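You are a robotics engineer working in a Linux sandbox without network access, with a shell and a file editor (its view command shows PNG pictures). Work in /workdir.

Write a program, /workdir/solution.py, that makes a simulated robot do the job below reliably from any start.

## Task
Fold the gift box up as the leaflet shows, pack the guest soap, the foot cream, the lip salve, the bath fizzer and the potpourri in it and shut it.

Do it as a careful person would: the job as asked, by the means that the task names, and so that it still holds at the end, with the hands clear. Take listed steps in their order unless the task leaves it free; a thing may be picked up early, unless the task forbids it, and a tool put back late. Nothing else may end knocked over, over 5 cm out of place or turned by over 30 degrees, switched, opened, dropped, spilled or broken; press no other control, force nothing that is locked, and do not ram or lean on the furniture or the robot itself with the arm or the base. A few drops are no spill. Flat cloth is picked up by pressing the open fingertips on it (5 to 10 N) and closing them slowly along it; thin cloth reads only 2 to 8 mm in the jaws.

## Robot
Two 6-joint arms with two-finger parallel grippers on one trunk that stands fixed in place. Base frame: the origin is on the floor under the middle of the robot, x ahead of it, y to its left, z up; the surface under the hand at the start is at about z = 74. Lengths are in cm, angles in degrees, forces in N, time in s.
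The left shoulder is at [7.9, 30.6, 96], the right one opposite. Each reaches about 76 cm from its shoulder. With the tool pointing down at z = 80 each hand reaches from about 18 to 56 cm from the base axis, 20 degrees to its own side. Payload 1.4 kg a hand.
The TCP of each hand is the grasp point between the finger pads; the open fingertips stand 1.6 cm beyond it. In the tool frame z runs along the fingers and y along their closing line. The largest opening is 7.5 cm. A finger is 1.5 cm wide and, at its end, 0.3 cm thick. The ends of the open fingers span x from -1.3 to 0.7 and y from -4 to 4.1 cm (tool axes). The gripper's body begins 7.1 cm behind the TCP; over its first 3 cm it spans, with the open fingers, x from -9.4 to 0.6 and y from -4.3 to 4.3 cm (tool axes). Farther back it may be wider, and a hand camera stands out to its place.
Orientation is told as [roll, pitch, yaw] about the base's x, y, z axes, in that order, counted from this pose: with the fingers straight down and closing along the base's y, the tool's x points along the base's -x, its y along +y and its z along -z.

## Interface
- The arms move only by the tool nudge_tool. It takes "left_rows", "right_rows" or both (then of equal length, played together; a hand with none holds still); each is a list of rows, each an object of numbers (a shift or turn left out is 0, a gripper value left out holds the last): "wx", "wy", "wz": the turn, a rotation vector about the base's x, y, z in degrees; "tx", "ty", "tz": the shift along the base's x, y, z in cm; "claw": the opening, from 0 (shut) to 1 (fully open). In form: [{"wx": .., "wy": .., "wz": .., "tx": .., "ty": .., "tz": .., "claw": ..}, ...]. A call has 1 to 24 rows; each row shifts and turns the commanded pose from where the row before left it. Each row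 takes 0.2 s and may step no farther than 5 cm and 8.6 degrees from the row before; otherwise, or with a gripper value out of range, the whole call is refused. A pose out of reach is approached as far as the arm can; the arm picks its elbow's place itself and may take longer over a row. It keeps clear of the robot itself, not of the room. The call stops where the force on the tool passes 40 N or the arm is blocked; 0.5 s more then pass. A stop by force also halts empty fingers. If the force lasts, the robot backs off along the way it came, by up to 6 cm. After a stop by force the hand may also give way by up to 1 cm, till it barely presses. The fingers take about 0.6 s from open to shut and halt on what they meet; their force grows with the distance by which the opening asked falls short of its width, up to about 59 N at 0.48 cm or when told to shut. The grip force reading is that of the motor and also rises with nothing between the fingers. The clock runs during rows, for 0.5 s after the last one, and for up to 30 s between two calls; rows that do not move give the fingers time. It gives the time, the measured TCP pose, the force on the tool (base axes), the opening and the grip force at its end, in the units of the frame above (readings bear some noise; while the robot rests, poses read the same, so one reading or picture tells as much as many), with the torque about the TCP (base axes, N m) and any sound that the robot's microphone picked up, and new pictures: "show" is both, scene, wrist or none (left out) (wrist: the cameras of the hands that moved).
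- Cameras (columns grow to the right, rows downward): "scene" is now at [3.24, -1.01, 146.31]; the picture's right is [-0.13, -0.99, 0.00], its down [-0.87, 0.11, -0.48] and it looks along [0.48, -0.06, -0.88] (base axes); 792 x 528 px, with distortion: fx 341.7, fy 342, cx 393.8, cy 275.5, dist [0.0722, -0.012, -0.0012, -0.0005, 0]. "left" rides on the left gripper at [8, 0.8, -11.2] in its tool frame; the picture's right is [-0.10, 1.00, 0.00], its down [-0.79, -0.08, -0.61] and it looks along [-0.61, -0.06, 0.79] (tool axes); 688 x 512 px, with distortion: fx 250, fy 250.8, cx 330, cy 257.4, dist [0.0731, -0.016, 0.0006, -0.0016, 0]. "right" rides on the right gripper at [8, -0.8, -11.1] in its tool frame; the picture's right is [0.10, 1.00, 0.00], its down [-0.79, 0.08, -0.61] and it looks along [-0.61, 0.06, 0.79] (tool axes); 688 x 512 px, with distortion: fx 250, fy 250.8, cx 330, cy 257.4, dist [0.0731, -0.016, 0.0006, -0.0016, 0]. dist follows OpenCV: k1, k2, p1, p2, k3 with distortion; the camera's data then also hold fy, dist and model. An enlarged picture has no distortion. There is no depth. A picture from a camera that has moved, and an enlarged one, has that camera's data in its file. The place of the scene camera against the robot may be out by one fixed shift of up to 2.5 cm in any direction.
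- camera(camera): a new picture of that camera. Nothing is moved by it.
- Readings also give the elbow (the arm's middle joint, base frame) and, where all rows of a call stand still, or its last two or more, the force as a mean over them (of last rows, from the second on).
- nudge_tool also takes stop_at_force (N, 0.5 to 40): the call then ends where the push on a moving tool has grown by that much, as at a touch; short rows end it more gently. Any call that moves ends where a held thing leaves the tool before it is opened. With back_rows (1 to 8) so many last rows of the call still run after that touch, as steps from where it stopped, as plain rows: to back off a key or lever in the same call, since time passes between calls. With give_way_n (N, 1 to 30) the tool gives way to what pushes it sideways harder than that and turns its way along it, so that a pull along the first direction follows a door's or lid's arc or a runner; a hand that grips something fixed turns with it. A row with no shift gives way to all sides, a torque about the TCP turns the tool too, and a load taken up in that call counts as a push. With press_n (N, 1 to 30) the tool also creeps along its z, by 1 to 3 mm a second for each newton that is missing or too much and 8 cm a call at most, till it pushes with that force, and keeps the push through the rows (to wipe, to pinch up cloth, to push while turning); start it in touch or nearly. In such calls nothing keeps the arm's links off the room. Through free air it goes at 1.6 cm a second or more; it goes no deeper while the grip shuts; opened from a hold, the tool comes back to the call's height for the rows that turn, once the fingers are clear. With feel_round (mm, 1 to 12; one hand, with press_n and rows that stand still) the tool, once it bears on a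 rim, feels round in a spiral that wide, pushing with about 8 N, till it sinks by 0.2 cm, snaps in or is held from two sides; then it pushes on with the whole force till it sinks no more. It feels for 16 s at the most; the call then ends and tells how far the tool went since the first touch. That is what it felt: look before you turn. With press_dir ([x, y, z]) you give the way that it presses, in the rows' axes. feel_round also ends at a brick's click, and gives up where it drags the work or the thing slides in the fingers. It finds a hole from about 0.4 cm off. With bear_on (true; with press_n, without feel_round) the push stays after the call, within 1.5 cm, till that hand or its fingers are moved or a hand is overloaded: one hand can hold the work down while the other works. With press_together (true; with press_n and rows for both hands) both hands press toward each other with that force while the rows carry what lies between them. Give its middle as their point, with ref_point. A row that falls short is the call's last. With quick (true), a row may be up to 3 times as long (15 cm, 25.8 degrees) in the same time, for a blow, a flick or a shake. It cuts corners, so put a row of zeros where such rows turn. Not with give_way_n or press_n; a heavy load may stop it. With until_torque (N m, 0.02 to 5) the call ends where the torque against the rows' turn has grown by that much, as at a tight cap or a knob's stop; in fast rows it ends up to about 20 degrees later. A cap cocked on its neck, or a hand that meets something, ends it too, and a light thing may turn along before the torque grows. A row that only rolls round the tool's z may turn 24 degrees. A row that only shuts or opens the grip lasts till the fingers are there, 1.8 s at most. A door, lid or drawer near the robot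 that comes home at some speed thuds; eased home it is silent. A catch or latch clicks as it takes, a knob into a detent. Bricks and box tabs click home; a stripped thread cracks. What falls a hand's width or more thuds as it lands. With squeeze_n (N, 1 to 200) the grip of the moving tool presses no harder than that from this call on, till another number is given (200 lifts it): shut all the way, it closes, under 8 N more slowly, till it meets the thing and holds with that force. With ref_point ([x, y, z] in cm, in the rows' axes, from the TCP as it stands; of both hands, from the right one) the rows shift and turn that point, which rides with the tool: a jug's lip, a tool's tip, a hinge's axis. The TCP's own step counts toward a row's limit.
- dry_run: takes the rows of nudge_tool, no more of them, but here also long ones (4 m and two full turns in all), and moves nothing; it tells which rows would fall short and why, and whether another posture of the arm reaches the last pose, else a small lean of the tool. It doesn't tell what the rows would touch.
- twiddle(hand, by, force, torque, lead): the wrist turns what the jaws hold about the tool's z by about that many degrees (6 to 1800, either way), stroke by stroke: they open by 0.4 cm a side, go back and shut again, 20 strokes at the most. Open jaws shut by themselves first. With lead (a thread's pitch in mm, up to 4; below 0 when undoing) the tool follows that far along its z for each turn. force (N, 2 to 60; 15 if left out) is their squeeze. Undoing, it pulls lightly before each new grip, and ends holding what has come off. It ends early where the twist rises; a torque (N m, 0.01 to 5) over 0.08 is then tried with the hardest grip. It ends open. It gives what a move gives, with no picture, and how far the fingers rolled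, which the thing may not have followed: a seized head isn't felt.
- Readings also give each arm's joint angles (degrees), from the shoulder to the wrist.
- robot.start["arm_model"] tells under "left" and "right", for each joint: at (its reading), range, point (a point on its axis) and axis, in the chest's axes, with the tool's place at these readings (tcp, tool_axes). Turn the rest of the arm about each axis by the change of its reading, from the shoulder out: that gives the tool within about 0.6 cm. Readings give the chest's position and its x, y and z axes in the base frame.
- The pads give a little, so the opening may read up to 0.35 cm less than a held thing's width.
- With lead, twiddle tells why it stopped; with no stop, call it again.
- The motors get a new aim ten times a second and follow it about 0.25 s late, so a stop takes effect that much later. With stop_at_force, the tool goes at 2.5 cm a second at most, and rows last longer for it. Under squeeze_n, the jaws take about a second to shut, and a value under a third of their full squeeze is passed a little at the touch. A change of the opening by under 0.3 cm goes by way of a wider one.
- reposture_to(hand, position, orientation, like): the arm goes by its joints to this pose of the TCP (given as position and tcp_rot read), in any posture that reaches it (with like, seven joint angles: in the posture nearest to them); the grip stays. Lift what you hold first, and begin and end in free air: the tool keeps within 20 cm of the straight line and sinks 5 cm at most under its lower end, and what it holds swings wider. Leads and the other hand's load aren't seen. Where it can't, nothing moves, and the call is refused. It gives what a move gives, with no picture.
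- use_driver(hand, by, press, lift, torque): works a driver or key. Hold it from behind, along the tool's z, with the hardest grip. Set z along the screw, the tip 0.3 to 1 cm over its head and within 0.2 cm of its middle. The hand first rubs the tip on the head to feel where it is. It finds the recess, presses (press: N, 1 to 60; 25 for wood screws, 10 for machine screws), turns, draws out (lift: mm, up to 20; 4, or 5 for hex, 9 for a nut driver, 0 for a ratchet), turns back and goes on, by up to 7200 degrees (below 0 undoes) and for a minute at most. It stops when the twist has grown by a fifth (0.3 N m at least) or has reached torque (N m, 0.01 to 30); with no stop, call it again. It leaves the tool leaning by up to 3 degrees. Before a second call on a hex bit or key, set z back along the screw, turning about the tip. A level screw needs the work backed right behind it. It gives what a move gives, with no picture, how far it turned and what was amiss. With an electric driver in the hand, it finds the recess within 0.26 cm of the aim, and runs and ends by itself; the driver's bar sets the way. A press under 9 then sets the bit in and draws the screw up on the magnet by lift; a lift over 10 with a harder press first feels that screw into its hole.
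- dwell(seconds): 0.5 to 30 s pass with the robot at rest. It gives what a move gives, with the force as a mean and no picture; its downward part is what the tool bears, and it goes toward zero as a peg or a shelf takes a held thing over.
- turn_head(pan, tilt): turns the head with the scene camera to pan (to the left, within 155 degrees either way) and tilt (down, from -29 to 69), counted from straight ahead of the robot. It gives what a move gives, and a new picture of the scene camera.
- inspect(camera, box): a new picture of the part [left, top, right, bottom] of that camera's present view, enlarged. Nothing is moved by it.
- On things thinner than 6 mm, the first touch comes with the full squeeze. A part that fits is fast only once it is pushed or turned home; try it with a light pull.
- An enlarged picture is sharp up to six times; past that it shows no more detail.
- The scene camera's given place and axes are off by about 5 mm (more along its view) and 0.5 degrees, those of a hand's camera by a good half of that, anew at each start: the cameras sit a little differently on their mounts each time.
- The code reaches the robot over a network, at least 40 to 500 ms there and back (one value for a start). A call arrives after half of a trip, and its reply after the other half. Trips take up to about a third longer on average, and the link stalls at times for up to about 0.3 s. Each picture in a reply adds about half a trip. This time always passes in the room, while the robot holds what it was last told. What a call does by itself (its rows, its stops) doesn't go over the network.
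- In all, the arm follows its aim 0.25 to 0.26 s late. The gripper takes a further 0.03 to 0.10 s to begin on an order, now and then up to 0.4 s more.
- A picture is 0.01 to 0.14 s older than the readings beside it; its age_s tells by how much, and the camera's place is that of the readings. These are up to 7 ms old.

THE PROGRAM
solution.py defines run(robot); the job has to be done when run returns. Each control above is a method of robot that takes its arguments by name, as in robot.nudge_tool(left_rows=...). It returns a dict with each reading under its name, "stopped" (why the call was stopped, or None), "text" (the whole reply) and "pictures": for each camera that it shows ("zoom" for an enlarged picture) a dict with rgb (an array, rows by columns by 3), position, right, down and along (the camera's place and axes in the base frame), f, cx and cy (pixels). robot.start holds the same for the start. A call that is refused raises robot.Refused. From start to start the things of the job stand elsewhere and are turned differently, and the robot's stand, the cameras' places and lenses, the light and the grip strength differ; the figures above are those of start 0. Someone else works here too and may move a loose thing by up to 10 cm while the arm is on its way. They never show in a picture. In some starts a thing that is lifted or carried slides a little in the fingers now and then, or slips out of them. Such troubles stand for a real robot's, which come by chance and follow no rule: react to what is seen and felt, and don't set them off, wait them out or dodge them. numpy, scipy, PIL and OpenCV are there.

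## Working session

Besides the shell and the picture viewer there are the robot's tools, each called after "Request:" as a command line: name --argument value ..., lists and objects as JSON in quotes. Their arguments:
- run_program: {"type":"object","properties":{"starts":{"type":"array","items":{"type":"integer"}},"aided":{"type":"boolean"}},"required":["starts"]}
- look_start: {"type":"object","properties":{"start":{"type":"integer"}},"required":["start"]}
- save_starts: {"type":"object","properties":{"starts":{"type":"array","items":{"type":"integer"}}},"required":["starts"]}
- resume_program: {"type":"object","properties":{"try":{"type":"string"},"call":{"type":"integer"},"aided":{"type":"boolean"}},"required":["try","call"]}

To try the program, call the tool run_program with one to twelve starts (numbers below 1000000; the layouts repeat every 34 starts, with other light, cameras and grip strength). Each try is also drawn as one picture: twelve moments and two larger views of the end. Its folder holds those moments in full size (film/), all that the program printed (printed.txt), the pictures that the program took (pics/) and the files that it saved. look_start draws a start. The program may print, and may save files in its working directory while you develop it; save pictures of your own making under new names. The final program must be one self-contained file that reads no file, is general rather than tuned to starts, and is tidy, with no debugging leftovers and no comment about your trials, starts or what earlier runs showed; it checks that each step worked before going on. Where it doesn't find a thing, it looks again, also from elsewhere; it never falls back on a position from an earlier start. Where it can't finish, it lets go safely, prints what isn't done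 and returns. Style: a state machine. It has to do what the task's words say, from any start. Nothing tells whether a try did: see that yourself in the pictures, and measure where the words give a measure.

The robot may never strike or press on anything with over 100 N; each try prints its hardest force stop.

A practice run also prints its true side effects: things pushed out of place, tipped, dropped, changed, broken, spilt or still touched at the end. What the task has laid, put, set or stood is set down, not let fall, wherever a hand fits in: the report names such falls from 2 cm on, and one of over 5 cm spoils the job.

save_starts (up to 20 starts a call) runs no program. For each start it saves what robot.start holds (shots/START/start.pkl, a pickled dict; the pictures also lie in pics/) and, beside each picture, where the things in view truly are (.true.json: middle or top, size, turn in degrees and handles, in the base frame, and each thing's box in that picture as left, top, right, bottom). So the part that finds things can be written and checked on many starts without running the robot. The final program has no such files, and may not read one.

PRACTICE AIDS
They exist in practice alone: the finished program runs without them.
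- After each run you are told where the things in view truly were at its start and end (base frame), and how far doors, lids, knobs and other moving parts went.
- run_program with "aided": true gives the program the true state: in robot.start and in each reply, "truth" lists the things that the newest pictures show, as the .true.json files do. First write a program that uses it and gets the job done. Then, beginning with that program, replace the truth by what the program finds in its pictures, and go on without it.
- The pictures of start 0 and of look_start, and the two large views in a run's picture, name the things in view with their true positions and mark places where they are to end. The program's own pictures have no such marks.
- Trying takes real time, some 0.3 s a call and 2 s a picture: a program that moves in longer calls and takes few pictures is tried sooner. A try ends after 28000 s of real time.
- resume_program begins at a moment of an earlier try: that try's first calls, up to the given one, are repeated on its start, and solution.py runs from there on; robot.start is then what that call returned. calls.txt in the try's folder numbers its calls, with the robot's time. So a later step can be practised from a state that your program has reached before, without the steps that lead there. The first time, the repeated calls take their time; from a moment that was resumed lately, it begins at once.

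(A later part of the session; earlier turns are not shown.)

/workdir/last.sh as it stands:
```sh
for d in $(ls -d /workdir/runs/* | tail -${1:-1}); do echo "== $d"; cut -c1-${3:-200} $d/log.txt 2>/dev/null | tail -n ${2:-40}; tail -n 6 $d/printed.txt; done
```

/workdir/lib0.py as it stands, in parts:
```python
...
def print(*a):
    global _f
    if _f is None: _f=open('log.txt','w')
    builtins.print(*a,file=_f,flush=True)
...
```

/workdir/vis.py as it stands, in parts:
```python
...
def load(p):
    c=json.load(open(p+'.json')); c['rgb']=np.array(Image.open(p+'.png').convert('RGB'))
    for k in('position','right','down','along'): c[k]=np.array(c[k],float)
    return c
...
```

Request:
run_program --starts '[1,35,69,103]' --aided true

```text
start 1: the program ran to its end; ended at 106 s after 32 calls; force stops 0; side effects: none; picture: runs/022_start1/film.png
truly, at the start (base frame, cm): gift box middle [37.3, 1.4, 74.1], turned 5.0 degrees; guest soap middle [28.0, -28.6, 75.0], turned 35.0 degrees; gift box inside top [37.3, 1.6, 74.3], turned 5.0 degrees; foot cream middle [46.4, -26.6, 75.0], turned -51.0 degrees; lip salve middle [44.1, -41.9, 74.8], turned 8.0 degrees; bath fizzer middle [41.1, 45.9, 75.0], turned -169.0 degrees; potpourri middle [58.6, 37.3, 75.0], turned 101.0 degrees; gift box lid flap middle [34.3, 35.0, 74.1], turned to 0.0 degrees (shut 90.0, open 0.0); gift box lid middle [35.3, 24.3, 74.1], turned to 0.0 degrees (shut 90.0, open 0.0); gift box right lid wing middle [45.4, 25.5, 74.1], turned to 0.0 degrees (shut 90.0, open 0.0); gift box left lid wing middle [25.1, 23.7, 74.1], turned to 0.0 degrees (shut 90.0, open 0.0); gift box inner wall middle [38.8, -15.9, 74.1], turned to 0.0 degrees (shut 90.0, open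 0.0); gift box back wall middle [36.2, 13.1, 74.1], turned to -0.0 degrees (shut 90.0, open 0.0); gift box left front ear middle [27.1, -11.2, 74.1], turned to -0.0 degrees (shut 90.0, open 0.0); gift box wall top middle [38.5, -13.1, 74.1], turned to -0.0 degrees (shut 90.0, open 0.0); gift box right back ear middle [47.4, 14.1, 74.1], turned to 0.0 degrees (shut 90.0, open 0.0)
truly, at the end (base frame, cm): gift box middle [37.0, 1.1, 74.1], turned 5.0 degrees; guest soap middle [28.0, -28.6, 75.0], turned 35.0 degrees; gift box inside top [36.9, 1.2, 74.3], turned 5.0 degrees; foot cream middle [46.4, -26.6, 75.0], turned -51.0 degrees; lip salve middle [44.1, -41.9, 74.8], turned 8.0 degrees; bath fizzer middle [41.1, 45.9, 75.0], turned -169.0 degrees; potpourri middle [58.6, 37.3, 75.0], turned 101.0 degrees; gift box lid flap middle [34.0, 34.6, 74.5], turned to 8.9 degrees (shut 90.0, open 0.0); gift box lid middle [35.0, 23.9, 74.1], turned to -0.0 degrees (shut 90.0, open 0.0); gift box left lid wing middle [24.8, 23.4, 74.2], turned to 0.4 degrees (shut 90.0, open 0.0); gift box right lid wing middle [45.1, 25.1, 74.2], turned to 0.2 degrees (shut 90.0, open 0.0); gift box back wall middle [35.9, 12.7, 74.1], turned to -0.0 degrees (shut 90.0, open 0.0); gift box left back ear middle [24.8, 11.7, 74.6], turned to 0.0 degrees (shut 90.0, open 0.0); gift box right back ear middle [47.1, 13.7, 74.2], turned to 0.7 degrees (shut 90.0, open 0.0); gift box inner wall middle [38.5, -16.3, 74.2], turned to -0.0 degrees (shut 90.0, open 0.0); gift box left front ear middle [26.8, -11.6, 74.6], turned to 0.0 degrees (shut 90.0, open 0.0)
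truly, parts that move: gift box lid flap turns from 90 (shut) to 0 (open) degrees: 0 at the start, 0 to 30.8 on the way, 8.9 at the end; gift box lid turns from 90 (shut) to 0 (open) degrees: 0 at the start, -0.1 to 0.1 on the way, -0 at the end; gift box right lid wing turns from 90 (shut) to 0 (open) degrees: 0 at the start, 0 to 0.2 on the way, 0.2 at the end; gift box left lid wing turns from 90 (shut) to 0 (open) degrees: 0 at the start, 0 to 0.4 on the way, 0.4 at the end; gift box inner wall turns from 90 (shut) to 0 (open) degrees: 0 at the start, 0 to 0 on the way, -0 at the end; gift box back wall turns from 90 (shut) to 0 (open) degrees: -0 at the start, -0.2 to 0.1 on the way, -0 at the end; gift box left front ear turns from 90 (shut) to 0 (open) degrees: -0 at the start, -0 to -0 on the way, 0 at the end; gift box wall top turns from 90 (shut) to 0 (open) degrees: -0 at the start, -0 to -0 on the way, -0 at the end

start 35: the program ran to its end; ended at 104 s after 32 calls; force stops 0; side effects: none; picture: runs/022_start35/film.png
truly, at the start (base frame, cm): gift box middle [37.3, 1.4, 74.1], turned 5.0 degrees; guest soap middle [28.0, -28.6, 75.0], turned 35.0 degrees; gift box inside top [37.3, 1.6, 74.3], turned 5.0 degrees; foot cream middle [46.4, -26.6, 75.0], turned -51.0 degrees; lip salve middle [44.1, -41.9, 74.8], turned 8.0 degrees; bath fizzer middle [41.1, 45.9, 75.0], turned -169.0 degrees; potpourri middle [58.6, 37.3, 75.0], turned 101.0 degrees; gift box lid flap middle [34.3, 35.0, 74.1], turned to 0.0 degrees (shut 90.0, open 0.0); gift box lid middle [35.3, 24.3, 74.1], turned to 0.0 degrees (shut 90.0, open 0.0); gift box right lid wing middle [45.4, 25.5, 74.1], turned to 0.0 degrees (shut 90.0, open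 0.0); gift box left lid wing middle [25.1, 23.7, 74.1], turned to 0.0 degrees (shut 90.0, open 0.0); gift box inner wall middle [38.8, -15.9, 74.1], turned to 0.0 degrees (shut 90.0, open 0.0); gift box back wall middle [36.2, 13.1, 74.1], turned to -0.0 degrees (shut 90.0, open 0.0); gift box left front ear middle [27.1, -11.2, 74.1], turned to -0.0 degrees (shut 90.0, open 0.0); gift box right back ear middle [47.4, 14.1, 74.1], turned to 0.0 degrees (shut 90.0, open 0.0); gift box wall top middle [38.5, -13.1, 74.1], turned to -0.0 degrees (shut 90.0, open 0.0)
truly, at the end (base frame, cm): gift box middle [37.8, 1.6, 74.1], turned 6.0 degrees; guest soap middle [28.0, -28.6, 75.0], turned 35.0 degrees; gift box inside top [37.7, 1.8, 74.3], turned 6.0 degrees; foot cream middle [46.4, -26.6, 75.0], turned -51.0 degrees; lip salve middle [44.1, -41.9, 74.8], turned 8.0 degrees; bath fizzer middle [41.1, 45.9, 75.0], turned -169.0 degrees; potpourri middle [58.6, 37.3, 75.0], turned 101.0 degrees; gift box lid flap middle [34.4, 35.1, 74.3], turned to 3.8 degrees (shut 90.0, open 0.0); gift box lid middle [35.5, 24.4, 74.1], turned to -0.0 degrees (shut 90.0, open 0.0); gift box left lid wing middle [25.3, 23.7, 74.2], turned to 2.3 degrees (shut 90.0, open 0.0); gift box right lid wing middle [45.6, 25.8, 74.2], turned to 0.2 degrees (shut 90.0, open 0.0); gift box back wall middle [36.6, 13.2, 74.1], turned to -0.0 degrees (shut 90.0, open 0.0); gift box left back ear middle [25.5, 12.1, 74.5], turned to -0.0 degrees (shut 90.0, open 0.0); gift box right back ear middle [47.7, 14.3, 74.4], turned to 0.2 degrees (shut 90.0, open 0.0); gift box inner wall middle [39.5, -15.8, 74.2], turned to -0.0 degrees (shut 90.0, open 0.0); gift box left front ear middle [27.8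, -11.2, 74.5], turned to 0.0 degrees (shut 90.0, open 0.0)
truly, parts that move: gift box lid flap turns from 90 (shut) to 0 (open) degrees: 0 at the start, 0 to 3.8 on the way, 3.8 at the end; gift box lid turns from 90 (shut) to 0 (open) degrees: 0 at the start, -0.1 to 0.1 on the way, -0 at the end; gift box right lid wing turns from 90 (shut) to 0 (open) degrees: 0 at the start, 0 to 0.2 on the way, 0.2 at the end; gift box left lid wing turns from 90 (shut) to 0 (open) degrees: 0 at the start, 0 to 2.3 on the way, 2.3 at the end; gift box inner wall turns from 90 (shut) to 0 (open) degrees: 0 at the start, 0 to 0 on the way, -0 at the end; gift box back wall turns from 90 (shut) to 0 (open) degrees: -0 at the start, -0.1 to 0.2 on the way, -0 at the end; gift box left front ear turns from 90 (shut) to 0 (open) degrees: -0 at the start, -0 to -0 on the way, 0 at the end; gift box right back ear turns from 90 (shut) to 0 (open) degrees: 0 at the start, 0 to 0.3 on the way, 0.2 at the end

start 69: the program ran to its end; ended at 72 s after 27 calls; force stops 0; side effects: none; picture: runs/022_start69/film.png
truly, at the start (base frame, cm): gift box middle [37.3, 1.4, 74.1], turned 5.0 degrees; guest soap middle [28.0, -28.6, 75.0], turned 35.0 degrees; gift box inside top [37.3, 1.6, 74.3], turned 5.0 degrees; foot cream middle [46.4, -26.6, 75.0], turned -51.0 degrees; lip salve middle [44.1, -41.9, 74.8], turned 8.0 degrees; bath fizzer middle [41.1, 45.9, 75.0], turned -169.0 degrees; potpourri middle [58.6, 37.3, 75.0], turned 101.0 degrees; gift box left front ear middle [27.1, -11.2, 74.1], turned to -0.0 degrees (shut 90.0, open 0.0); gift box inner wall middle [38.8, -15.9, 74.1], turned to 0.0 degrees (shut 90.0, open 0.0); gift box wall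 top middle [38.5, -13.1, 74.1], turned to -0.0 degrees (shut 90.0, open 0.0); gift box back wall middle [36.2, 13.1, 74.1], turned to -0.0 degrees (shut 90.0, open 0.0); gift box left back ear middle [25.1, 12.1, 74.1], turned to 0.0 degrees (shut 90.0, open 0.0); gift box front wall middle [38.3, -10.2, 74.1], turned to -0.0 degrees (shut 90.0, open 0.0); gift box lid middle [35.3, 24.3, 74.1], turned to 0.0 degrees (shut 90.0, open 0.0); gift box left lid wing middle [25.1, 23.7, 74.1], turned to 0.0 degrees (shut 90.0, open 0.0); gift box left side middle [26.1, 0.5, 74.1], turned to 0.0 degrees (shut 90.0, open 0.0)
truly, at the end (base frame, cm): gift box middle [36.8, 1.4, 74.2], turned 6.0 degrees; guest soap middle [28.0, -28.6, 75.0], turned 35.0 degrees; gift box inside top [36.8, 1.6, 74.3], turned 6.0 degrees; foot cream middle [46.4, -26.6, 75.0], turned -51.0 degrees; lip salve middle [44.1, -41.9, 74.8], turned 8.0 degrees; bath fizzer middle [41.1, 45.9, 75.0], turned -169.0 degrees; potpourri middle [58.6, 37.3, 75.0], turned 101.0 degrees; gift box lid flap middle [33.4, 34.9, 74.2], turned to 0.2 degrees (shut 90.0, open 0.0); gift box lid middle [34.5, 24.2, 74.1], turned to 0.0 degrees (shut 90.0, open 0.0); gift box left lid wing middle [24.3, 23.5, 74.2], turned to 0.3 degrees (shut 90.0, open 0.0); gift box right lid wing middle [44.6, 25.6, 74.2], turned to 0.0 degrees (shut 90.0, open 0.0); gift box back wall middle [35.6, 13.1, 74.2], turned to -0.1 degrees (shut 90.0, open 0.0); gift box left back ear middle [24.5, 11.9, 74.7], turned to 0.0 degrees (shut 90.0, open 0.0); gift box right back ear middle [46.7, 14.2, 74.2], turned to 0.3 degrees (shut 90.0, open 0.0); gift box inner wall middle [38.6, -16.0, 74.2], turned to -0.0 degrees (shut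 90.0, open 0.0); gift box left front ear middle [26.9, -11.4, 74.7], turned to 0.0 degrees (shut 90.0, open 0.0)
truly, parts that move: gift box left front ear turns from 90 (shut) to 0 (open) degrees: -0 at the start, -0 to -0 on the way, 0 at the end; gift box inner wall turns from 90 (shut) to 0 (open) degrees: 0 at the start, 0 to 0 on the way, -0 at the end; gift box wall top turns from 90 (shut) to 0 (open) degrees: -0 at the start, -0 to -0 on the way, -0 at the end; gift box back wall turns from 90 (shut) to 0 (open) degrees: -0 at the start, -0.1 to 0.1 on the way, -0.1 at the end; gift box left back ear turns from 90 (shut) to 0 (open) degrees: 0 at the start, 0 to 0 on the way, 0 at the end; gift box front wall turns from 90 (shut) to 0 (open) degrees: -0 at the start, -0 to 0.1 on the way, 0 at the end; gift box lid turns from 90 (shut) to 0 (open) degrees: 0 at the start, -0.1 to 0.1 on the way, 0 at the end; gift box left lid wing turns from 90 (shut) to 0 (open) degrees: 0 at the start, 0 to 0.3 on the way, 0.3 at the end

start 103: the program ran to its end; ended at 99 s after 32 calls; force stops 0; side effects: none; picture: runs/022_start103/film.png
truly, at the start (base frame, cm): gift box middle [37.3, 1.4, 74.1], turned 5.0 degrees; guest soap middle [28.0, -28.6, 75.0], turned 35.0 degrees; gift box inside top [37.3, 1.6, 74.3], turned 5.0 degrees; foot cream middle [46.4, -26.6, 75.0], turned -51.0 degrees; lip salve middle [44.1, -41.9, 74.8], turned 8.0 degrees; bath fizzer middle [41.1, 45.9, 75.0], turned -169.0 degrees; potpourri middle [58.6, 37.3, 75.0], turned 101.0 degrees; gift box inner wall middle [38.8, -15.9, 74.1], turned to 0.0 degrees (shut 90.0, open 0.0); gift box wall top middle [38.5, -13.1, 74.1], turned to -0.0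 degrees (shut 90.0, open 0.0); gift box front wall middle [38.3, -10.2, 74.1], turned to -0.0 degrees (shut 90.0, open 0.0); gift box left front ear middle [27.1, -11.2, 74.1], turned to -0.0 degrees (shut 90.0, open 0.0); gift box right front ear middle [49.5, -9.3, 74.1], turned to -0.0 degrees (shut 90.0, open 0.0); gift box left side middle [26.1, 0.5, 74.1], turned to 0.0 degrees (shut 90.0, open 0.0); gift box lid flap middle [34.3, 35.0, 74.1], turned to 0.0 degrees (shut 90.0, open 0.0); gift box right side middle [48.4, 2.4, 74.1], turned to 0.0 degrees (shut 90.0, open 0.0); gift box left lid wing middle [25.1, 23.7, 74.1], turned to 0.0 degrees (shut 90.0, open 0.0)
truly, at the end (base frame, cm): gift box middle [36.8, 1.3, 74.2], turned 5.0 degrees; guest soap middle [28.0, -28.6, 75.0], turned 35.0 degrees; gift box inside top [36.7, 1.5, 74.3], turned 5.0 degrees; foot cream middle [46.4, -26.6, 75.0], turned -51.0 degrees; lip salve middle [44.1, -41.9, 74.8], turned 8.0 degrees; bath fizzer middle [41.1, 45.9, 75.0], turned -169.0 degrees; potpourri middle [58.6, 37.3, 75.0], turned 101.0 degrees; gift box lid flap middle [33.8, 34.8, 74.6], turned to 11.8 degrees (shut 90.0, open 0.0); gift box lid middle [34.7, 24.2, 74.1], turned to 0.0 degrees (shut 90.0, open 0.0); gift box left lid wing middle [24.5, 23.6, 74.2], turned to 0.6 degrees (shut 90.0, open 0.0); gift box right lid wing middle [44.9, 25.4, 74.2], turned to 0.2 degrees (shut 90.0, open 0.0); gift box back wall middle [35.7, 13.0, 74.2], turned to -0.0 degrees (shut 90.0, open 0.0); gift box left back ear middle [24.6, 12.0, 74.6], turned to 0.0 degrees (shut 90.0, open 0.0); gift box right back ear middle [46.9, 14.0, 74.2], turned to 0.2 degrees (shut 90.0, open 0.0); gift box inner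 wall middle [38.3, -16.0, 74.2], turned to -0.0 degrees (shut 90.0, open 0.0); gift box left front ear middle [26.7, -11.3, 74.6], turned to 0.0 degrees (shut 90.0, open 0.0)
truly, parts that move: gift box inner wall turns from 90 (shut) to 0 (open) degrees: 0 at the start, 0 to 0 on the way, -0 at the end; gift box wall top turns from 90 (shut) to 0 (open) degrees: -0 at the start, -0 to -0 on the way, -0 at the end; gift box front wall turns from 90 (shut) to 0 (open) degrees: -0 at the start, -0 to 0.2 on the way, 0.2 at the end; gift box left front ear turns from 90 (shut) to 0 (open) degrees: -0 at the start, -0 to -0 on the way, 0 at the end; gift box right front ear turns from 90 (shut) to 0 (open) degrees: -0 at the start, -0 to 0.4 on the way, 0.4 at the end; gift box left side turns from 90 (shut) to 0 (open) degrees: 0 at the start, 0 to 31.4 on the way, 10.1 at the end; gift box lid flap turns from 90 (shut) to 0 (open) degrees: 0 at the start, 0 to 34 on the way, 11.8 at the end; gift box right side turns from 90 (shut) to 0 (open) degrees: 0 at the start, 0 to 0.1 on the way, 0.1 at the end
```

```bash
cd /workdir && sh last.sh 4 40 170
```

```text
== /workdir/runs/022_start1
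N,S,D,lean,pre 22 12 1.3 0 -4
[5] w0=5.44 r:[-11. -5.3 1.1] e[-0.3 -0.3 -0.4] r[-1 0 1] F[-6 -1 21] w5.3 box[37.2, 1.4, 74.1]5 Ls=32
[12] w0=4.14 l:[10.1 5.7 0.4] e[-0.9 -0.3 -1. ] r[-2 3 -1] F[2 -1 19] w1.9 box[37.9, 1.5, 74.1]5 Ls=10
[18] w0=3.24 l:[9.4 23.7 0.4] e[-0.8 -0.3 -0.9] r[-1 2 -1] F[7 1 15] w1.0 box[37.4, 1.5, 74.2]4
[24] w0=5.68 l:[-8.1 23.2 0.3] e[1.1 0.2 -1.2] r[0 -2 -1] F[-1 1 13] w2.1 box[37.0, 1.3, 74.2]5 Ls=10
[30] w0=4.88 l:[-0. 33.2 0.7] e[-0. 0.3 -0.7] r[-1 0 1] F[-3 6 17] w4.0 box[37.0, 1.5, 74.2]5 flap=31
== /workdir/runs/022_start103
N,S,D,lean,pre 22 8 1.3 0 -4
[5] w0=5.31 r:[-11.1 -5.2 1.1] e[-0.3 -0.2 -0.4] r[-1 -1 1] F[-7 -2 20] w5.2 box[37.2, 1.4, 74.1]5 Ls=31
[12] w0=4.39 l:[9.9 5.8 0.4] e[-1. -0.2 -1.1] r[-1 3 0] F[3 -1 20] w1.7 box[37.8, 1.4, 74.1]5 Ls=10
[18] w0=3.7 l:[9.3 23.7 0.4] e[-0.9 -0.3 -0.9] r[-1 2 -1] F[5 -2 14] w1.0 box[37.1, 1.5, 74.2]4
[24] w0=6.01 l:[-8.6 23.3 0.6] e[0.4 0.3 -1. ] r[0 -2 -1] F[-7 2 18] w3.6 box[36.7, 1.4, 74.2]5 Ls=10
[30] w0=5.02 l:[-0.3 32.9 0.8] e[-0.3 0. -0.6] r[-2 0 1] F[-3 6 18] w4.7 box[36.7, 1.7, 74.1]5 flap=34
== /workdir/runs/022_start35
N,S,D,lean,pre 22 20 1.8 0 -4
[5] w0=5.4 r:[-11.1 -5.2 1. ] e[-0.4 -0.2 -0.5] r[-1 0 1] F[-9 -4 20] w4.7 box[37.3, 1.5, 74.1]5 Ls=29
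[12] w0=4.53 l:[10.7 5.6 1. ] e[-0.3 -0.4 -0.4] r[-2 2 -1] F[6 -2 20] w4.5 box[38.1, 1.7, 74.1]6 Ls=7 Rs=26
[18] w0=3.45 l:[8.8 23.7 0.2] e[-1.3 -0.3 -1.1] r[-1 3 0] F[4 -1 18] w0.1 box[38.1, 1.8, 74.2]5 Ls=7 Rs=6
[24] w0=6.0 l:[-8.5 23.2 0.6] e[0.5 0.2 -1. ] r[0 -2 -1] F[-5 2 17] w3.6 box[37.7, 1.7, 74.2]6 Ls=7 Rs=6 Lw=2
[30] w0=4.8 l:[0.1 32.1 0.1] e[0.1 -0.8 -1.2] r[-3 0 1] F[2 2 14] w1.7 box[37.8, 1.9, 74.2]6 Lw=2 flap=4
== /workdir/runs/022_start69
N,S,D,lean,pre 22 12 1.3 22 -4
[5] w0=5.96 r:[-10.6 -5.7 1.6] e[-0.2 -0.7 -0.5] r[-3 -1 1] F[-6 0 22] w5.6 box[37.1, 1.4, 74.1]5 Ls=34
  !! 12 {'stopped': 'stopped in row 6 (left hand): the arm was blocked (hand on something outside); the commanded pose is now the measured one', 'stopped in row 6 (left h
[12] TROUBLE box[38.0, 1.5, 74.1]5 Ls=12
[17] w0=2.88 l:[8.8 24.5 0.4] e[-1.3 0.5 -1.3] r[1 4 1] F[0 -1 24] w0.0 box[37.1, 1.5, 74.2]5
  !! 22 {'left hand out of reach, approached as far as the arm can': "row 5 (row 5: the arm would meet the robot's body; short by 0.4 cm and 1.0 degrees)"}
[22] TROUBLE box[36.9, 1.3, 74.2]6 Ls=12
  !! 26 {'left hand out of reach, approached as far as the arm can': "row 5 (row 5: the arm would meet the robot's body; short by 0.8 cm and 1.0 degrees)"}
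[26] TROUBLE box[36.8, 1.4, 74.2]6
```

```bash
cd /workdir && ls && cat motion.py && cat dbg.py && cat last.sh && cat mont.py
```

```text
__pycache__
dbg.py
geo.py
last.sh
lib0.py
lib1.py
mont.py
motion.py
pics
rect.py
runs
shots
solution.py
start0
sum.py
sysid.py
vis.py
import numpy as np
from scipy.spatial.transform import Rotation

UP = np.array([0., 0., 1.])
TOOL_DOWN = np.diag([-1., 1., -1.])
TIP = np.array([-0.3, 0., 1.6])
OPEN = 7.5
JOINTS = [0, 1, 3, 4, 5, 6]
JOINT_STIFFNESS = np.array([80., 80., 80., 10., 10., 10.])
JOINT_LAG = np.array([.23, .58, .54, .42, .42, .4])
JOINT_SAG = np.array([0., 0., .2, -.12, 0., 0.])


def unit(v):
    v = np.asarray(v, float)
    return v / np.linalg.norm(v)


def turn(vector):
    """Rotation matrix of a rotation vector in degrees."""
    return Rotation.from_rotvec(np.radians(vector)).as_matrix()


def turn_of(matrix):
    return np.degrees(Rotation.from_matrix(matrix).as_rotvec())


def cosd(a):
    return np.cos(np.radians(a))


def sind(a):
    return np.sin(np.radians(a))


def tool_axes(along, camera_side):
    """Tool orientation with the fingers along one vector and the hand camera toward the other."""
    z = unit(along)
    x = unit(camera_side - z * (z @ np.asarray(camera_side, float)))
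    return np.column_stack([x, np.cross(z, x), z])


class Trouble(Exception):
    """A step did not go as planned."""


class Arm:
    """Kinematics of one arm, the pose wanted of its fingertips and the command that yields it."""

    def __init__(self, start, name):
        model = start['arm_model'][name]
        chest = np.array(start['chest position'])
        self.name = name
        self.side = 1 if name == 'left' else -1
        self.q_model = np.array(model['at'])[JOINTS]
        self.low, self.high = np.array(model['range'], float)[JOINTS].T
        self.low[2] = 15
        self.points = np.array(model['point'])[JOINTS] + chest
        self.axes = np.array([unit(a) for a in np.array(model['axis'])[JOINTS]])
        self.cross = [np.cross(np.eye(3), a) for a in self.axes]
        self.model_R = Rotation.from_matrix(np.array(model['tool_axes']).T).as_matrix()
        self.model_tip = np.array(model['tcp']) + chest + self.model_R @ TIP
        self.read(start)
        self.width = min(OPEN, self.opening)
        self.restart()

    def read(self, reply):
        self.seen_R = Rotation.from_euler('xyz', reply[self.name + '_tcp_rot'], degrees=True).as_matrix() @ TOOL_DOWN
        self.seen_tip = np.array(reply[self.name + '_position']) + self.seen_R @ TIP
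        self.seen_q = np.array(reply[self.name + '_joint angles'])[JOINTS]
        self.felt = np.array(reply[self.name + '_force'])
        self.opening = reply[self.name + '_grip_width']

    def restart(self):
        """Take the measured pose as both the wanted and the commanded one."""
        self.q, self.tip, self.R = self.seen_q, self.seen_tip, self.seen_R
        self.command = self.tip - self.R @ TIP, self.R
        self.force = np.zeros(3)
        self.heading = np.zeros(6)

    def forward(self, q):
        """Fingertip, tool axes, and each joint's axis and place."""
        R, shift, axes, points = np.eye(3), np.zeros(3), [], []
        for axis, point, K, angle in zip(self.axes, self.points, self.cross, np.radians(q - self.q_model)):
            axes.append(R @ axis)
            points.append(R @ point + shift)
            R = R @ (np.eye(3) + np.sin(angle) * K + (1 - np.cos(angle)) * K @ K)
            shift = points[-1] - R @ point
        return R @ self.model_tip + shift, R @ self.model_R, np.array(axes), np.array(points)

    def inverse(self, tip, R, q, margin=2.):
        """Joint angles for a pose, and what is missed in cm and degrees. The place counts for more than the turn."""
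        low, high = self.low + margin, self.high - margin
        q = np.clip(q, low, high)
        for _ in range(50):
            at, axes_now, axes, points = self.forward(q)
            error = np.r_[tip - at, 3 * np.radians(turn_of(R @ axes_now.T))]
            J = np.vstack([np.cross(axes, at - points).T, 3 * axes.T])
            for _ in range(2):
                step = np.degrees(np.linalg.solve(J.T @ J + .3 * np.eye(6), J.T @ error))
                J[:, ((q <= low) & (step < 0)) | ((q >= high) & (step > 0))] = 0
            if abs(step).max() < .02:
                break
            q = np.clip(q + step * min(1, 12 / abs(step).max()), low, high)
        return q, np.linalg.norm(error[:3]), np.degrees(np.linalg.norm(error[3:]) / 3)

    def posture(self, tip, R, margin=2.):
        """Like inverse, but from neutral postures instead of the present one."""
        bearing = np.degrees(np.arctan2(*(tip - self.points[0])[1::-1]))
        tries = [self.inverse(tip, R, np.array([bearing, 30, 85, 50, 90, roll]), margin) for roll in (-60, 60)]
        return min(tries, key=lambda found: found[1] + found[2] / 10)

    def row(self, q, width, force):
        """The row that brings the soft joints to q while the fingertips push with this force."""
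        self.heading = np.clip(self.heading + (q - self.q) / .3, -1, 1)
        self.q = q
        tip, _, axes, points = self.forward(q)
        spring = np.degrees(np.cross(axes, tip - points) @ force / 100 / JOINT_STIFFNESS)
        aim = np.clip(q + spring + JOINT_LAG * self.heading - JOINT_SAG, self.low + .7, self.high - .7)
        tip, R = self.forward(aim)[:2]
        shift, spin = tip - R @ TIP - self.command[0], turn_of(R @ self.command[1].T)
        share = 1 / max(1, np.linalg.norm(shift) / 4.9, np.linalg.norm(spin) / 8.5)
        self.command = self.command[0] + share * shift, turn(share * spin) @ self.command[1]
        values = [*share * shift, *share * spin, np.clip(width / OPEN, 0, 1)]
        return dict(zip(('tx', 'ty', 'tz', 'wx', 'wy', 'wz', 'claw'), map(float, values)))


class Aim:
    """A way point of one hand. What is left out stays as it is."""

    def __init__(self, tip=None, R=None, width=None, force=None):
        self.values = tip, R, width, force

    def resolve(self, arm):
        now = arm.tip, arm.R, arm.width, arm.force
        return [old if new is None else np.array(new, float) for new, old in zip(self.values, now)]


STAY = Aim()
NO_FORCE = np.zeros(3)


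class Body:
    """Moves the two arms."""

    def __init__(self, robot):
        self.robot = robot
        self.left, self.right = self.arms = [Arm(robot.start, name) for name in ('left', 'right')]
        self.reply = robot.start

    def move(self, paths, step=2., swing=7., **options):
        """Straight lines through the way points {arm: [Aim, ...]}, at most step cm and swing degrees a row."""
        rows = {arm: [] for arm in paths}
        for i in range(max(map(len, paths.values()))):
            goals = {arm: (path[i] if i < len(path) else STAY).resolve(arm) for arm, path in paths.items()}
            count = max(max(np.linalg.norm(tip - arm.tip) / step, np.linalg.norm(turn_of(R @ arm.R.T)) / swing,
                            np.linalg.norm(force - arm.force) / 4) for arm, (tip, R, _, force) in goals.items())
            count = max(1, int(np.ceil(count - 1e-6)))
            for arm, (tip, R, width, force) in goals.items():
                spin = turn_of(R @ arm.R.T)
                for t in np.arange(1, count + 1) / count:
                    q, arm.missed_cm, arm.missed_deg = arm.inverse(arm.tip + (tip - arm.tip) * t, turn(spin * t) @ arm.R, arm.q)
                    rows[arm].append(arm.row(q, arm.width + (width - arm.width) * t, arm.force + (force - arm.force) * t))
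                arm.tip, arm.R, arm.width, arm.force = tip, R, width, force
        self.send(rows, options)

    def travel(self, aims, **options):
        """Through free air by the joints, to {arm: Aim}."""
        goals = {arm: aim.resolve(arm) for arm, aim in aims.items()}
        ends = {arm: arm.posture(*goal[:2])[0] for arm, goal in goals.items()}
        count = 2
        for arm, end in ends.items():
            poses = [arm.forward(q)[:2] for q in np.linspace(arm.q, end, 9)]
            for (a, A), (b, B) in zip(poses, poses[1:]):
                count = max(count, 8 * np.linalg.norm(b - a) / 3.8, 8 * np.linalg.norm(turn_of(B @ A.T)) / 7.5)
        count = int(np.ceil(count))
        rows = {}
        for arm, (tip, R, width, _) in goals.items():
            floor = min(arm.tip[2], tip[2])
            rows[arm] = []
            for q in np.linspace(arm.q, ends[arm], count + 1)[1:]:
                at, axes = arm.forward(q)[:2]
                if at[2] < floor:
                    q = arm.inverse(np.r_[at[:2], floor], axes, q)[0]
                rows[arm].append(arm.row(q, width, NO_FORCE))
            arm.tip, arm.R, arm.width, arm.force = tip, R, width, NO_FORCE
        self.send(rows, options)

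    def send(self, rows, options):
        for first in range(0, max(map(len, rows.values())), 24):
            part = {arm.name + '_rows': own[first:first + 24] for arm, own in rows.items()}
            self.hear(self.robot.nudge_tool(**part, **options))
            short = [text for key, text in self.reply.items() if 'out of reach' in key]
            if self.reply['stopped'] or short:
                for arm in rows:
                    arm.restart()
                raise Trouble(self.reply['stopped'] or short[0])

    def hear(self, reply):
        self.reply = reply
        for arm in self.arms:
            arm.read(reply)
# practice-only helpers
import os,builtins,numpy as np
from motion import *
np.set_printoptions(suppress=True,precision=2,linewidth=200)
START=int(os.getcwd().split('start')[-1].split('_')[0]) if 'start' in os.getcwd() else 0
_f=None
def log(*a):
    global _f
    if _f is None: _f=open('log.txt','w')
    builtins.print(*a,file=_f,flush=True)
AB={'left side':'Ls','right side':'Rs','left front ear':'Lfe','right front ear':'Rfe','left back ear':'Lbe','right back ear':'Rbe','front wall':'fw','wall top':'top','inner wall':'in','back wall':'bw','lid':'lid','left lid wing':'Lw','right lid wing':'Rw','lid flap':'flap'}
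class DBody(Body):
    def __init__(s,robot):
        super().__init__(robot);s.T={};s.n=0;s.upd(robot.start);s.cam=None
    def upd(s,r):
        s.now={t['name'].replace('gift box ',''):t for t in r.get('truth',[])};s.T.update(s.now)
    def hear(s,r):
        super().hear(r);s.upd(r);s.n+=1
        ex={k:v for k,v in r.items() if not k.startswith(('left_','right_','chest','head','left joints','right joints','stops so')) and k not in('text','time','truth','pictures') and v}
        if ex: log('  !!',s.n,ex)
    def st(s,tag='',arms=(),box=None):
        o=f'[{s.n}] {tag}'
        for a in arms:
            L=(lambda v:box.axes.T@v) if box else (lambda v:v)
            e=a.forward(a.q)
            o+=f' {a.name[0]}:{np.round(L(a.seen_tip-(box.centre if box else 0)),1)} e{np.round(L(a.seen_tip-a.tip),1)} r{np.round(L(turn_of(a.seen_R@a.R.T))).astype(int)} F{np.round(L(a.felt)).astype(int)} w{a.opening:.1f}'
            if np.linalg.norm(turn_of(e[1]@a.R.T))>1: o+=f' MISS{np.round(a.q).astype(int)}'
        if 'gift box' in s.now: b=s.now['gift box'];o+=f' box{b["centre"]}{b["yaw"]:.0f}'+(f' t{b["tilt"]}' if b['tilt'] else '')
        o+=' '+' '.join(f'{v}={s.now[k]["now"]:.0f}' for k,v in AB.items() if abs(s.now.get(k,{}).get('now',0))>0.9)
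        log(' '.join(o.split()).replace('[ ','['))
    def zoom(s,P,w=200):
        if s.cam is None:
            s.cam=s.robot.start['pictures'].get('scene')
            if s.cam is None: s.cam=s.robot.camera(camera='scene')['pictures']['scene'];s.n+=1
        c=s.cam;d=np.array(P)-c['position'];u=c['f']*(d@c['right'])/(d@c['along'])+c['cx'];v=c['f']*(d@c['down'])/(d@c['along'])+c['cy']
        u=np.clip(u,w/2,792-w/2);v=np.clip(v,w/3,528-w/3)
        r=s.robot.inspect(camera='scene',box=[int(u-w/2),int(v-w/3),int(u+w/2),int(v+w/3)]);s.n+=1;s.upd(r)
        return r['pictures']['zoom']
    def box(s):
        t=s.T['gift box'];y=t['yaw']
        return Frame(np.array(t['centre'][:2]+[74.]),y)
class Frame:
    def __init__(s,c,yaw):
        s.centre=c;s.axes=turn(UP*yaw)
        if abs(yaw)>90: s.axes=s.axes@np.diag([-1.,1,1])
    def at(s,*p): return s.centre+s.axes@np.array(p if len(p)>1 else p[0],float)
    def aim(s,p=None,z=None,x=None,w=None,F=None):
        return Aim(None if p is None else s.at(p),None if z is None else tool_axes(s.axes@np.array(z,float),s.axes@np.array(x,float)),w,None if F is None else s.axes@np.array(F,float))
for d in $(ls -d /workdir/runs/* | tail -${1:-1}); do echo "== $d"; cut -c1-${3:-200} $d/log.txt 2>/dev/null | tail -n ${2:-40}; tail -n 6 $d/printed.txt; done
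import sys,glob,numpy as np,cv2
from PIL import Image
# mont.py run pattern cols width
run=sorted(glob.glob(f'runs/{sys.argv[1]}*'))[-1]
fs=sorted(f for p in sys.argv[2].split(',') for f in glob.glob(f'{run}/{p}'))
cols=int(sys.argv[3]) if len(sys.argv)>3 else 3;w=int(sys.argv[4]) if len(sys.argv)>4 else 520
if len(sys.argv)>5: a,b=sys.argv[5].split(':');fs=fs[int(a) if a else None:int(b) if b else None]
h=w*2//3;ims=[]
for f in fs:
    im=Image.open(f).convert('RGB');k=min(w/im.width,h/im.height);im=np.array(im.resize((int(im.width*k),int(im.height*k)),Image.LANCZOS))
    o=np.zeros((h,w,3),'u1');o[:im.shape[0],:im.shape[1]]=im
    cv2.putText(o,f.split('/')[-1][:-4],(3,14),0,.5,(0,0,255),2);ims.append(o)
while len(ims)%cols: ims.append(0*ims[0])
Image.fromarray(np.vstack([np.hstack(ims[i:i+cols]) for i in range(0,len(ims),cols)])).save('pics/m.png');print(run,len(fs))
```

```bash
cd /workdir && cat solution.py && cat vis.py && ls runs | tail -20 && ls shots/1 shots/1/pics
```

```text
import sys; sys.path.insert(0,'/workdir')
from dbg import *
def run(robot):
    b=DBody(robot);v=START//34
    park=lambda a:Aim([28,36*a.side,94],TOOL_DOWN)
    b.travel({a:park(a) for a in b.arms})
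    N,S,D,lean,pre=[(22,12,1.3,0,-4),(22,20,1.8,0,-4),(22,12,1.3,22,-4),(22,8,1.3,0,-4)][v]
    log('N,S,D,lean,pre',N,S,D,lean,pre)
    for arm,name,out,cam,H,L in [(b.right,'left side',[-1,0,0],[0,-1,0],[-8.66,-5,.3],5.14),(b.left,'right side',[1,0,0],[0,1,0],[8.66,6,.3],5.14),
            (b.left,'right lid wing',[1,0,0],[0,1,0],[8.2,24,.3],4.3),(b.left,'left lid wing',[-1,0,0],[0,1,0],[-8.2,23,.3],4.3),(b.left,'lid flap',[0,1,0],[-1,0,0],[0,31.57,.3],4.18)]:
        out,cam,H=map(np.array,(out,cam,H));H=H+UP*1.2*sind(lean)
        def ax(roll):
            up=UP*cosd(roll)-out*sind(roll);return -(up*cosd(lean)+cam*sind(lean)),cam
        def P(roll,g,d,dz=0,**k):
            return f.aim(H-out*d+(out*cosd(roll)+UP*sind(roll))*g/2+UP*dz,*ax(roll),**k)
        def span(roll,d,h=0):
            return d*cosd(roll)+np.sqrt(max(0,L*L-(h+d*sind(roll))**2))
        try:
            f=b.box();d=D;W=min(7.5,d+L+.7);top=26
            b.travel({arm:P(0,W,d,5,w=W)})
            b.move({arm:[P(pre,W,d,1.)]})
            b.move({arm:[P(pre,W,d),Aim(force=-6*UP),Aim(width=W-1,force=-N*UP),Aim(width=0),STAY,STAY]},step=.4,squeeze_n=S)
            w0=arm.opening;d=max(0,w0+.15-L)
            b.move({arm:[P(r,span(r,d),d) for r in np.linspace(1,top,6)]});b.st(f'w0={w0}',[arm],f)
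            g=arm.opening
            b.move({arm:[P(top,g+.5,d,w=g+.5),P(10,7.5,d,w=7.5),P(0,7.5,d,F=0*UP),P(0,7.5,d,.5)]},step=.5)
        except Trouble as e: b.st('TROUBLE')
        b.move({arm:[Aim(arm.tip+5*UP,width=7.5)]})
        if arm is b.right: b.travel({arm:park(arm)})
import json,numpy as np,cv2
from PIL import Image
def load(p):
    c=json.load(open(p+'.json')); c['rgb']=np.array(Image.open(p+'.png').convert('RGB'))
    for k in('position','right','down','along'): c[k]=np.array(c[k],float)
    return c
def proj(c,P):
    d=np.asarray(P,float)-c['position'];z=d@c['along'];x=d@c['right']/z;y=d@c['down']/z
    if c.get('dist') is not None:
        k1,k2,p1,p2,k3=c['dist'];r=x*x+y*y;s=1+k1*r+k2*r*r+k3*r**3
        x,y=x*s+2*p1*x*y+p2*(r+2*x*x),y*s+p1*(r+2*y*y)+2*p2*x*y
    return np.stack([c['f']*x+c['cx'],c.get('fy',c['f'])*y+c['cy']],-1)
014_start43
014_start9
015_start1
015_start35
016_start1
016_start35
017_start1
017_start35
018_start1
019_start1
020_start1
020_start35
020_start69
021_start1
021_start35
021_start69
022_start1
022_start103
022_start35
022_start69
shots/1:
pics
start.pkl

shots/1/pics:
000_left.json
000_left.png
000_left.true.json
000_right.json
000_right.png
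000_right.true.json
000_scene.json
000_scene.png
000_scene.true.json
```

View /workdir/start0/pics/000_scene.png

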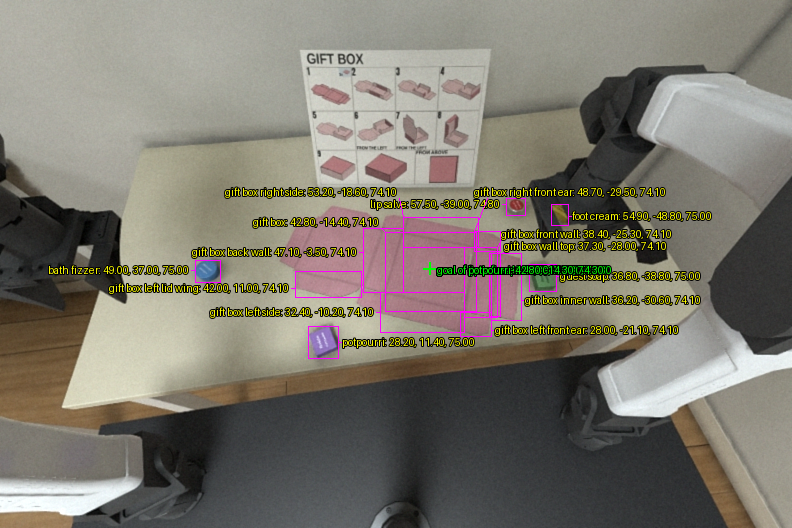

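```bash
cd /workdir && python3 -c "
import json
for t in json.load(open('shots/1/pics/000_scene.true.json')): print(t)
" | cut -c1-330; ls pics; ls runs/001*/pics | head; cat runs/022_start1/printed.txt | tail -5; cat runs/022_start1/log.txt
```

```text
time_s
things
m.png
m0.png
m1.png
rect.png
000_left.json
000_left.png
000_right.json
000_right.png
000_scene.json
000_scene.png
001_zoom.json
001_zoom.png
002_zoom.json
002_zoom.png
N,S,D,lean,pre 22 12 1.3 0 -4
[5] w0=5.44 r:[-11. -5.3 1.1] e[-0.3 -0.3 -0.4] r[-1 0 1] F[-6 -1 21] w5.3 box[37.2, 1.4, 74.1]5 Ls=32
[12] w0=4.14 l:[10.1 5.7 0.4] e[-0.9 -0.3 -1. ] r[-2 3 -1] F[2 -1 19] w1.9 box[37.9, 1.5, 74.1]5 Ls=10
[18] w0=3.24 l:[9.4 23.7 0.4] e[-0.8 -0.3 -0.9] r[-1 2 -1] F[7 1 15] w1.0 box[37.4, 1.5, 74.2]4
[24] w0=5.68 l:[-8.1 23.2 0.3] e[1.1 0.2 -1.2] r[0 -2 -1] F[-1 1 13] w2.1 box[37.0, 1.3, 74.2]5 Ls=10
[30] w0=4.88 l:[-0. 33.2 0.7] e[-0. 0.3 -0.7] r[-1 0 1] F[-3 6 17] w4.0 box[37.0, 1.5, 74.2]5 flap=31
```

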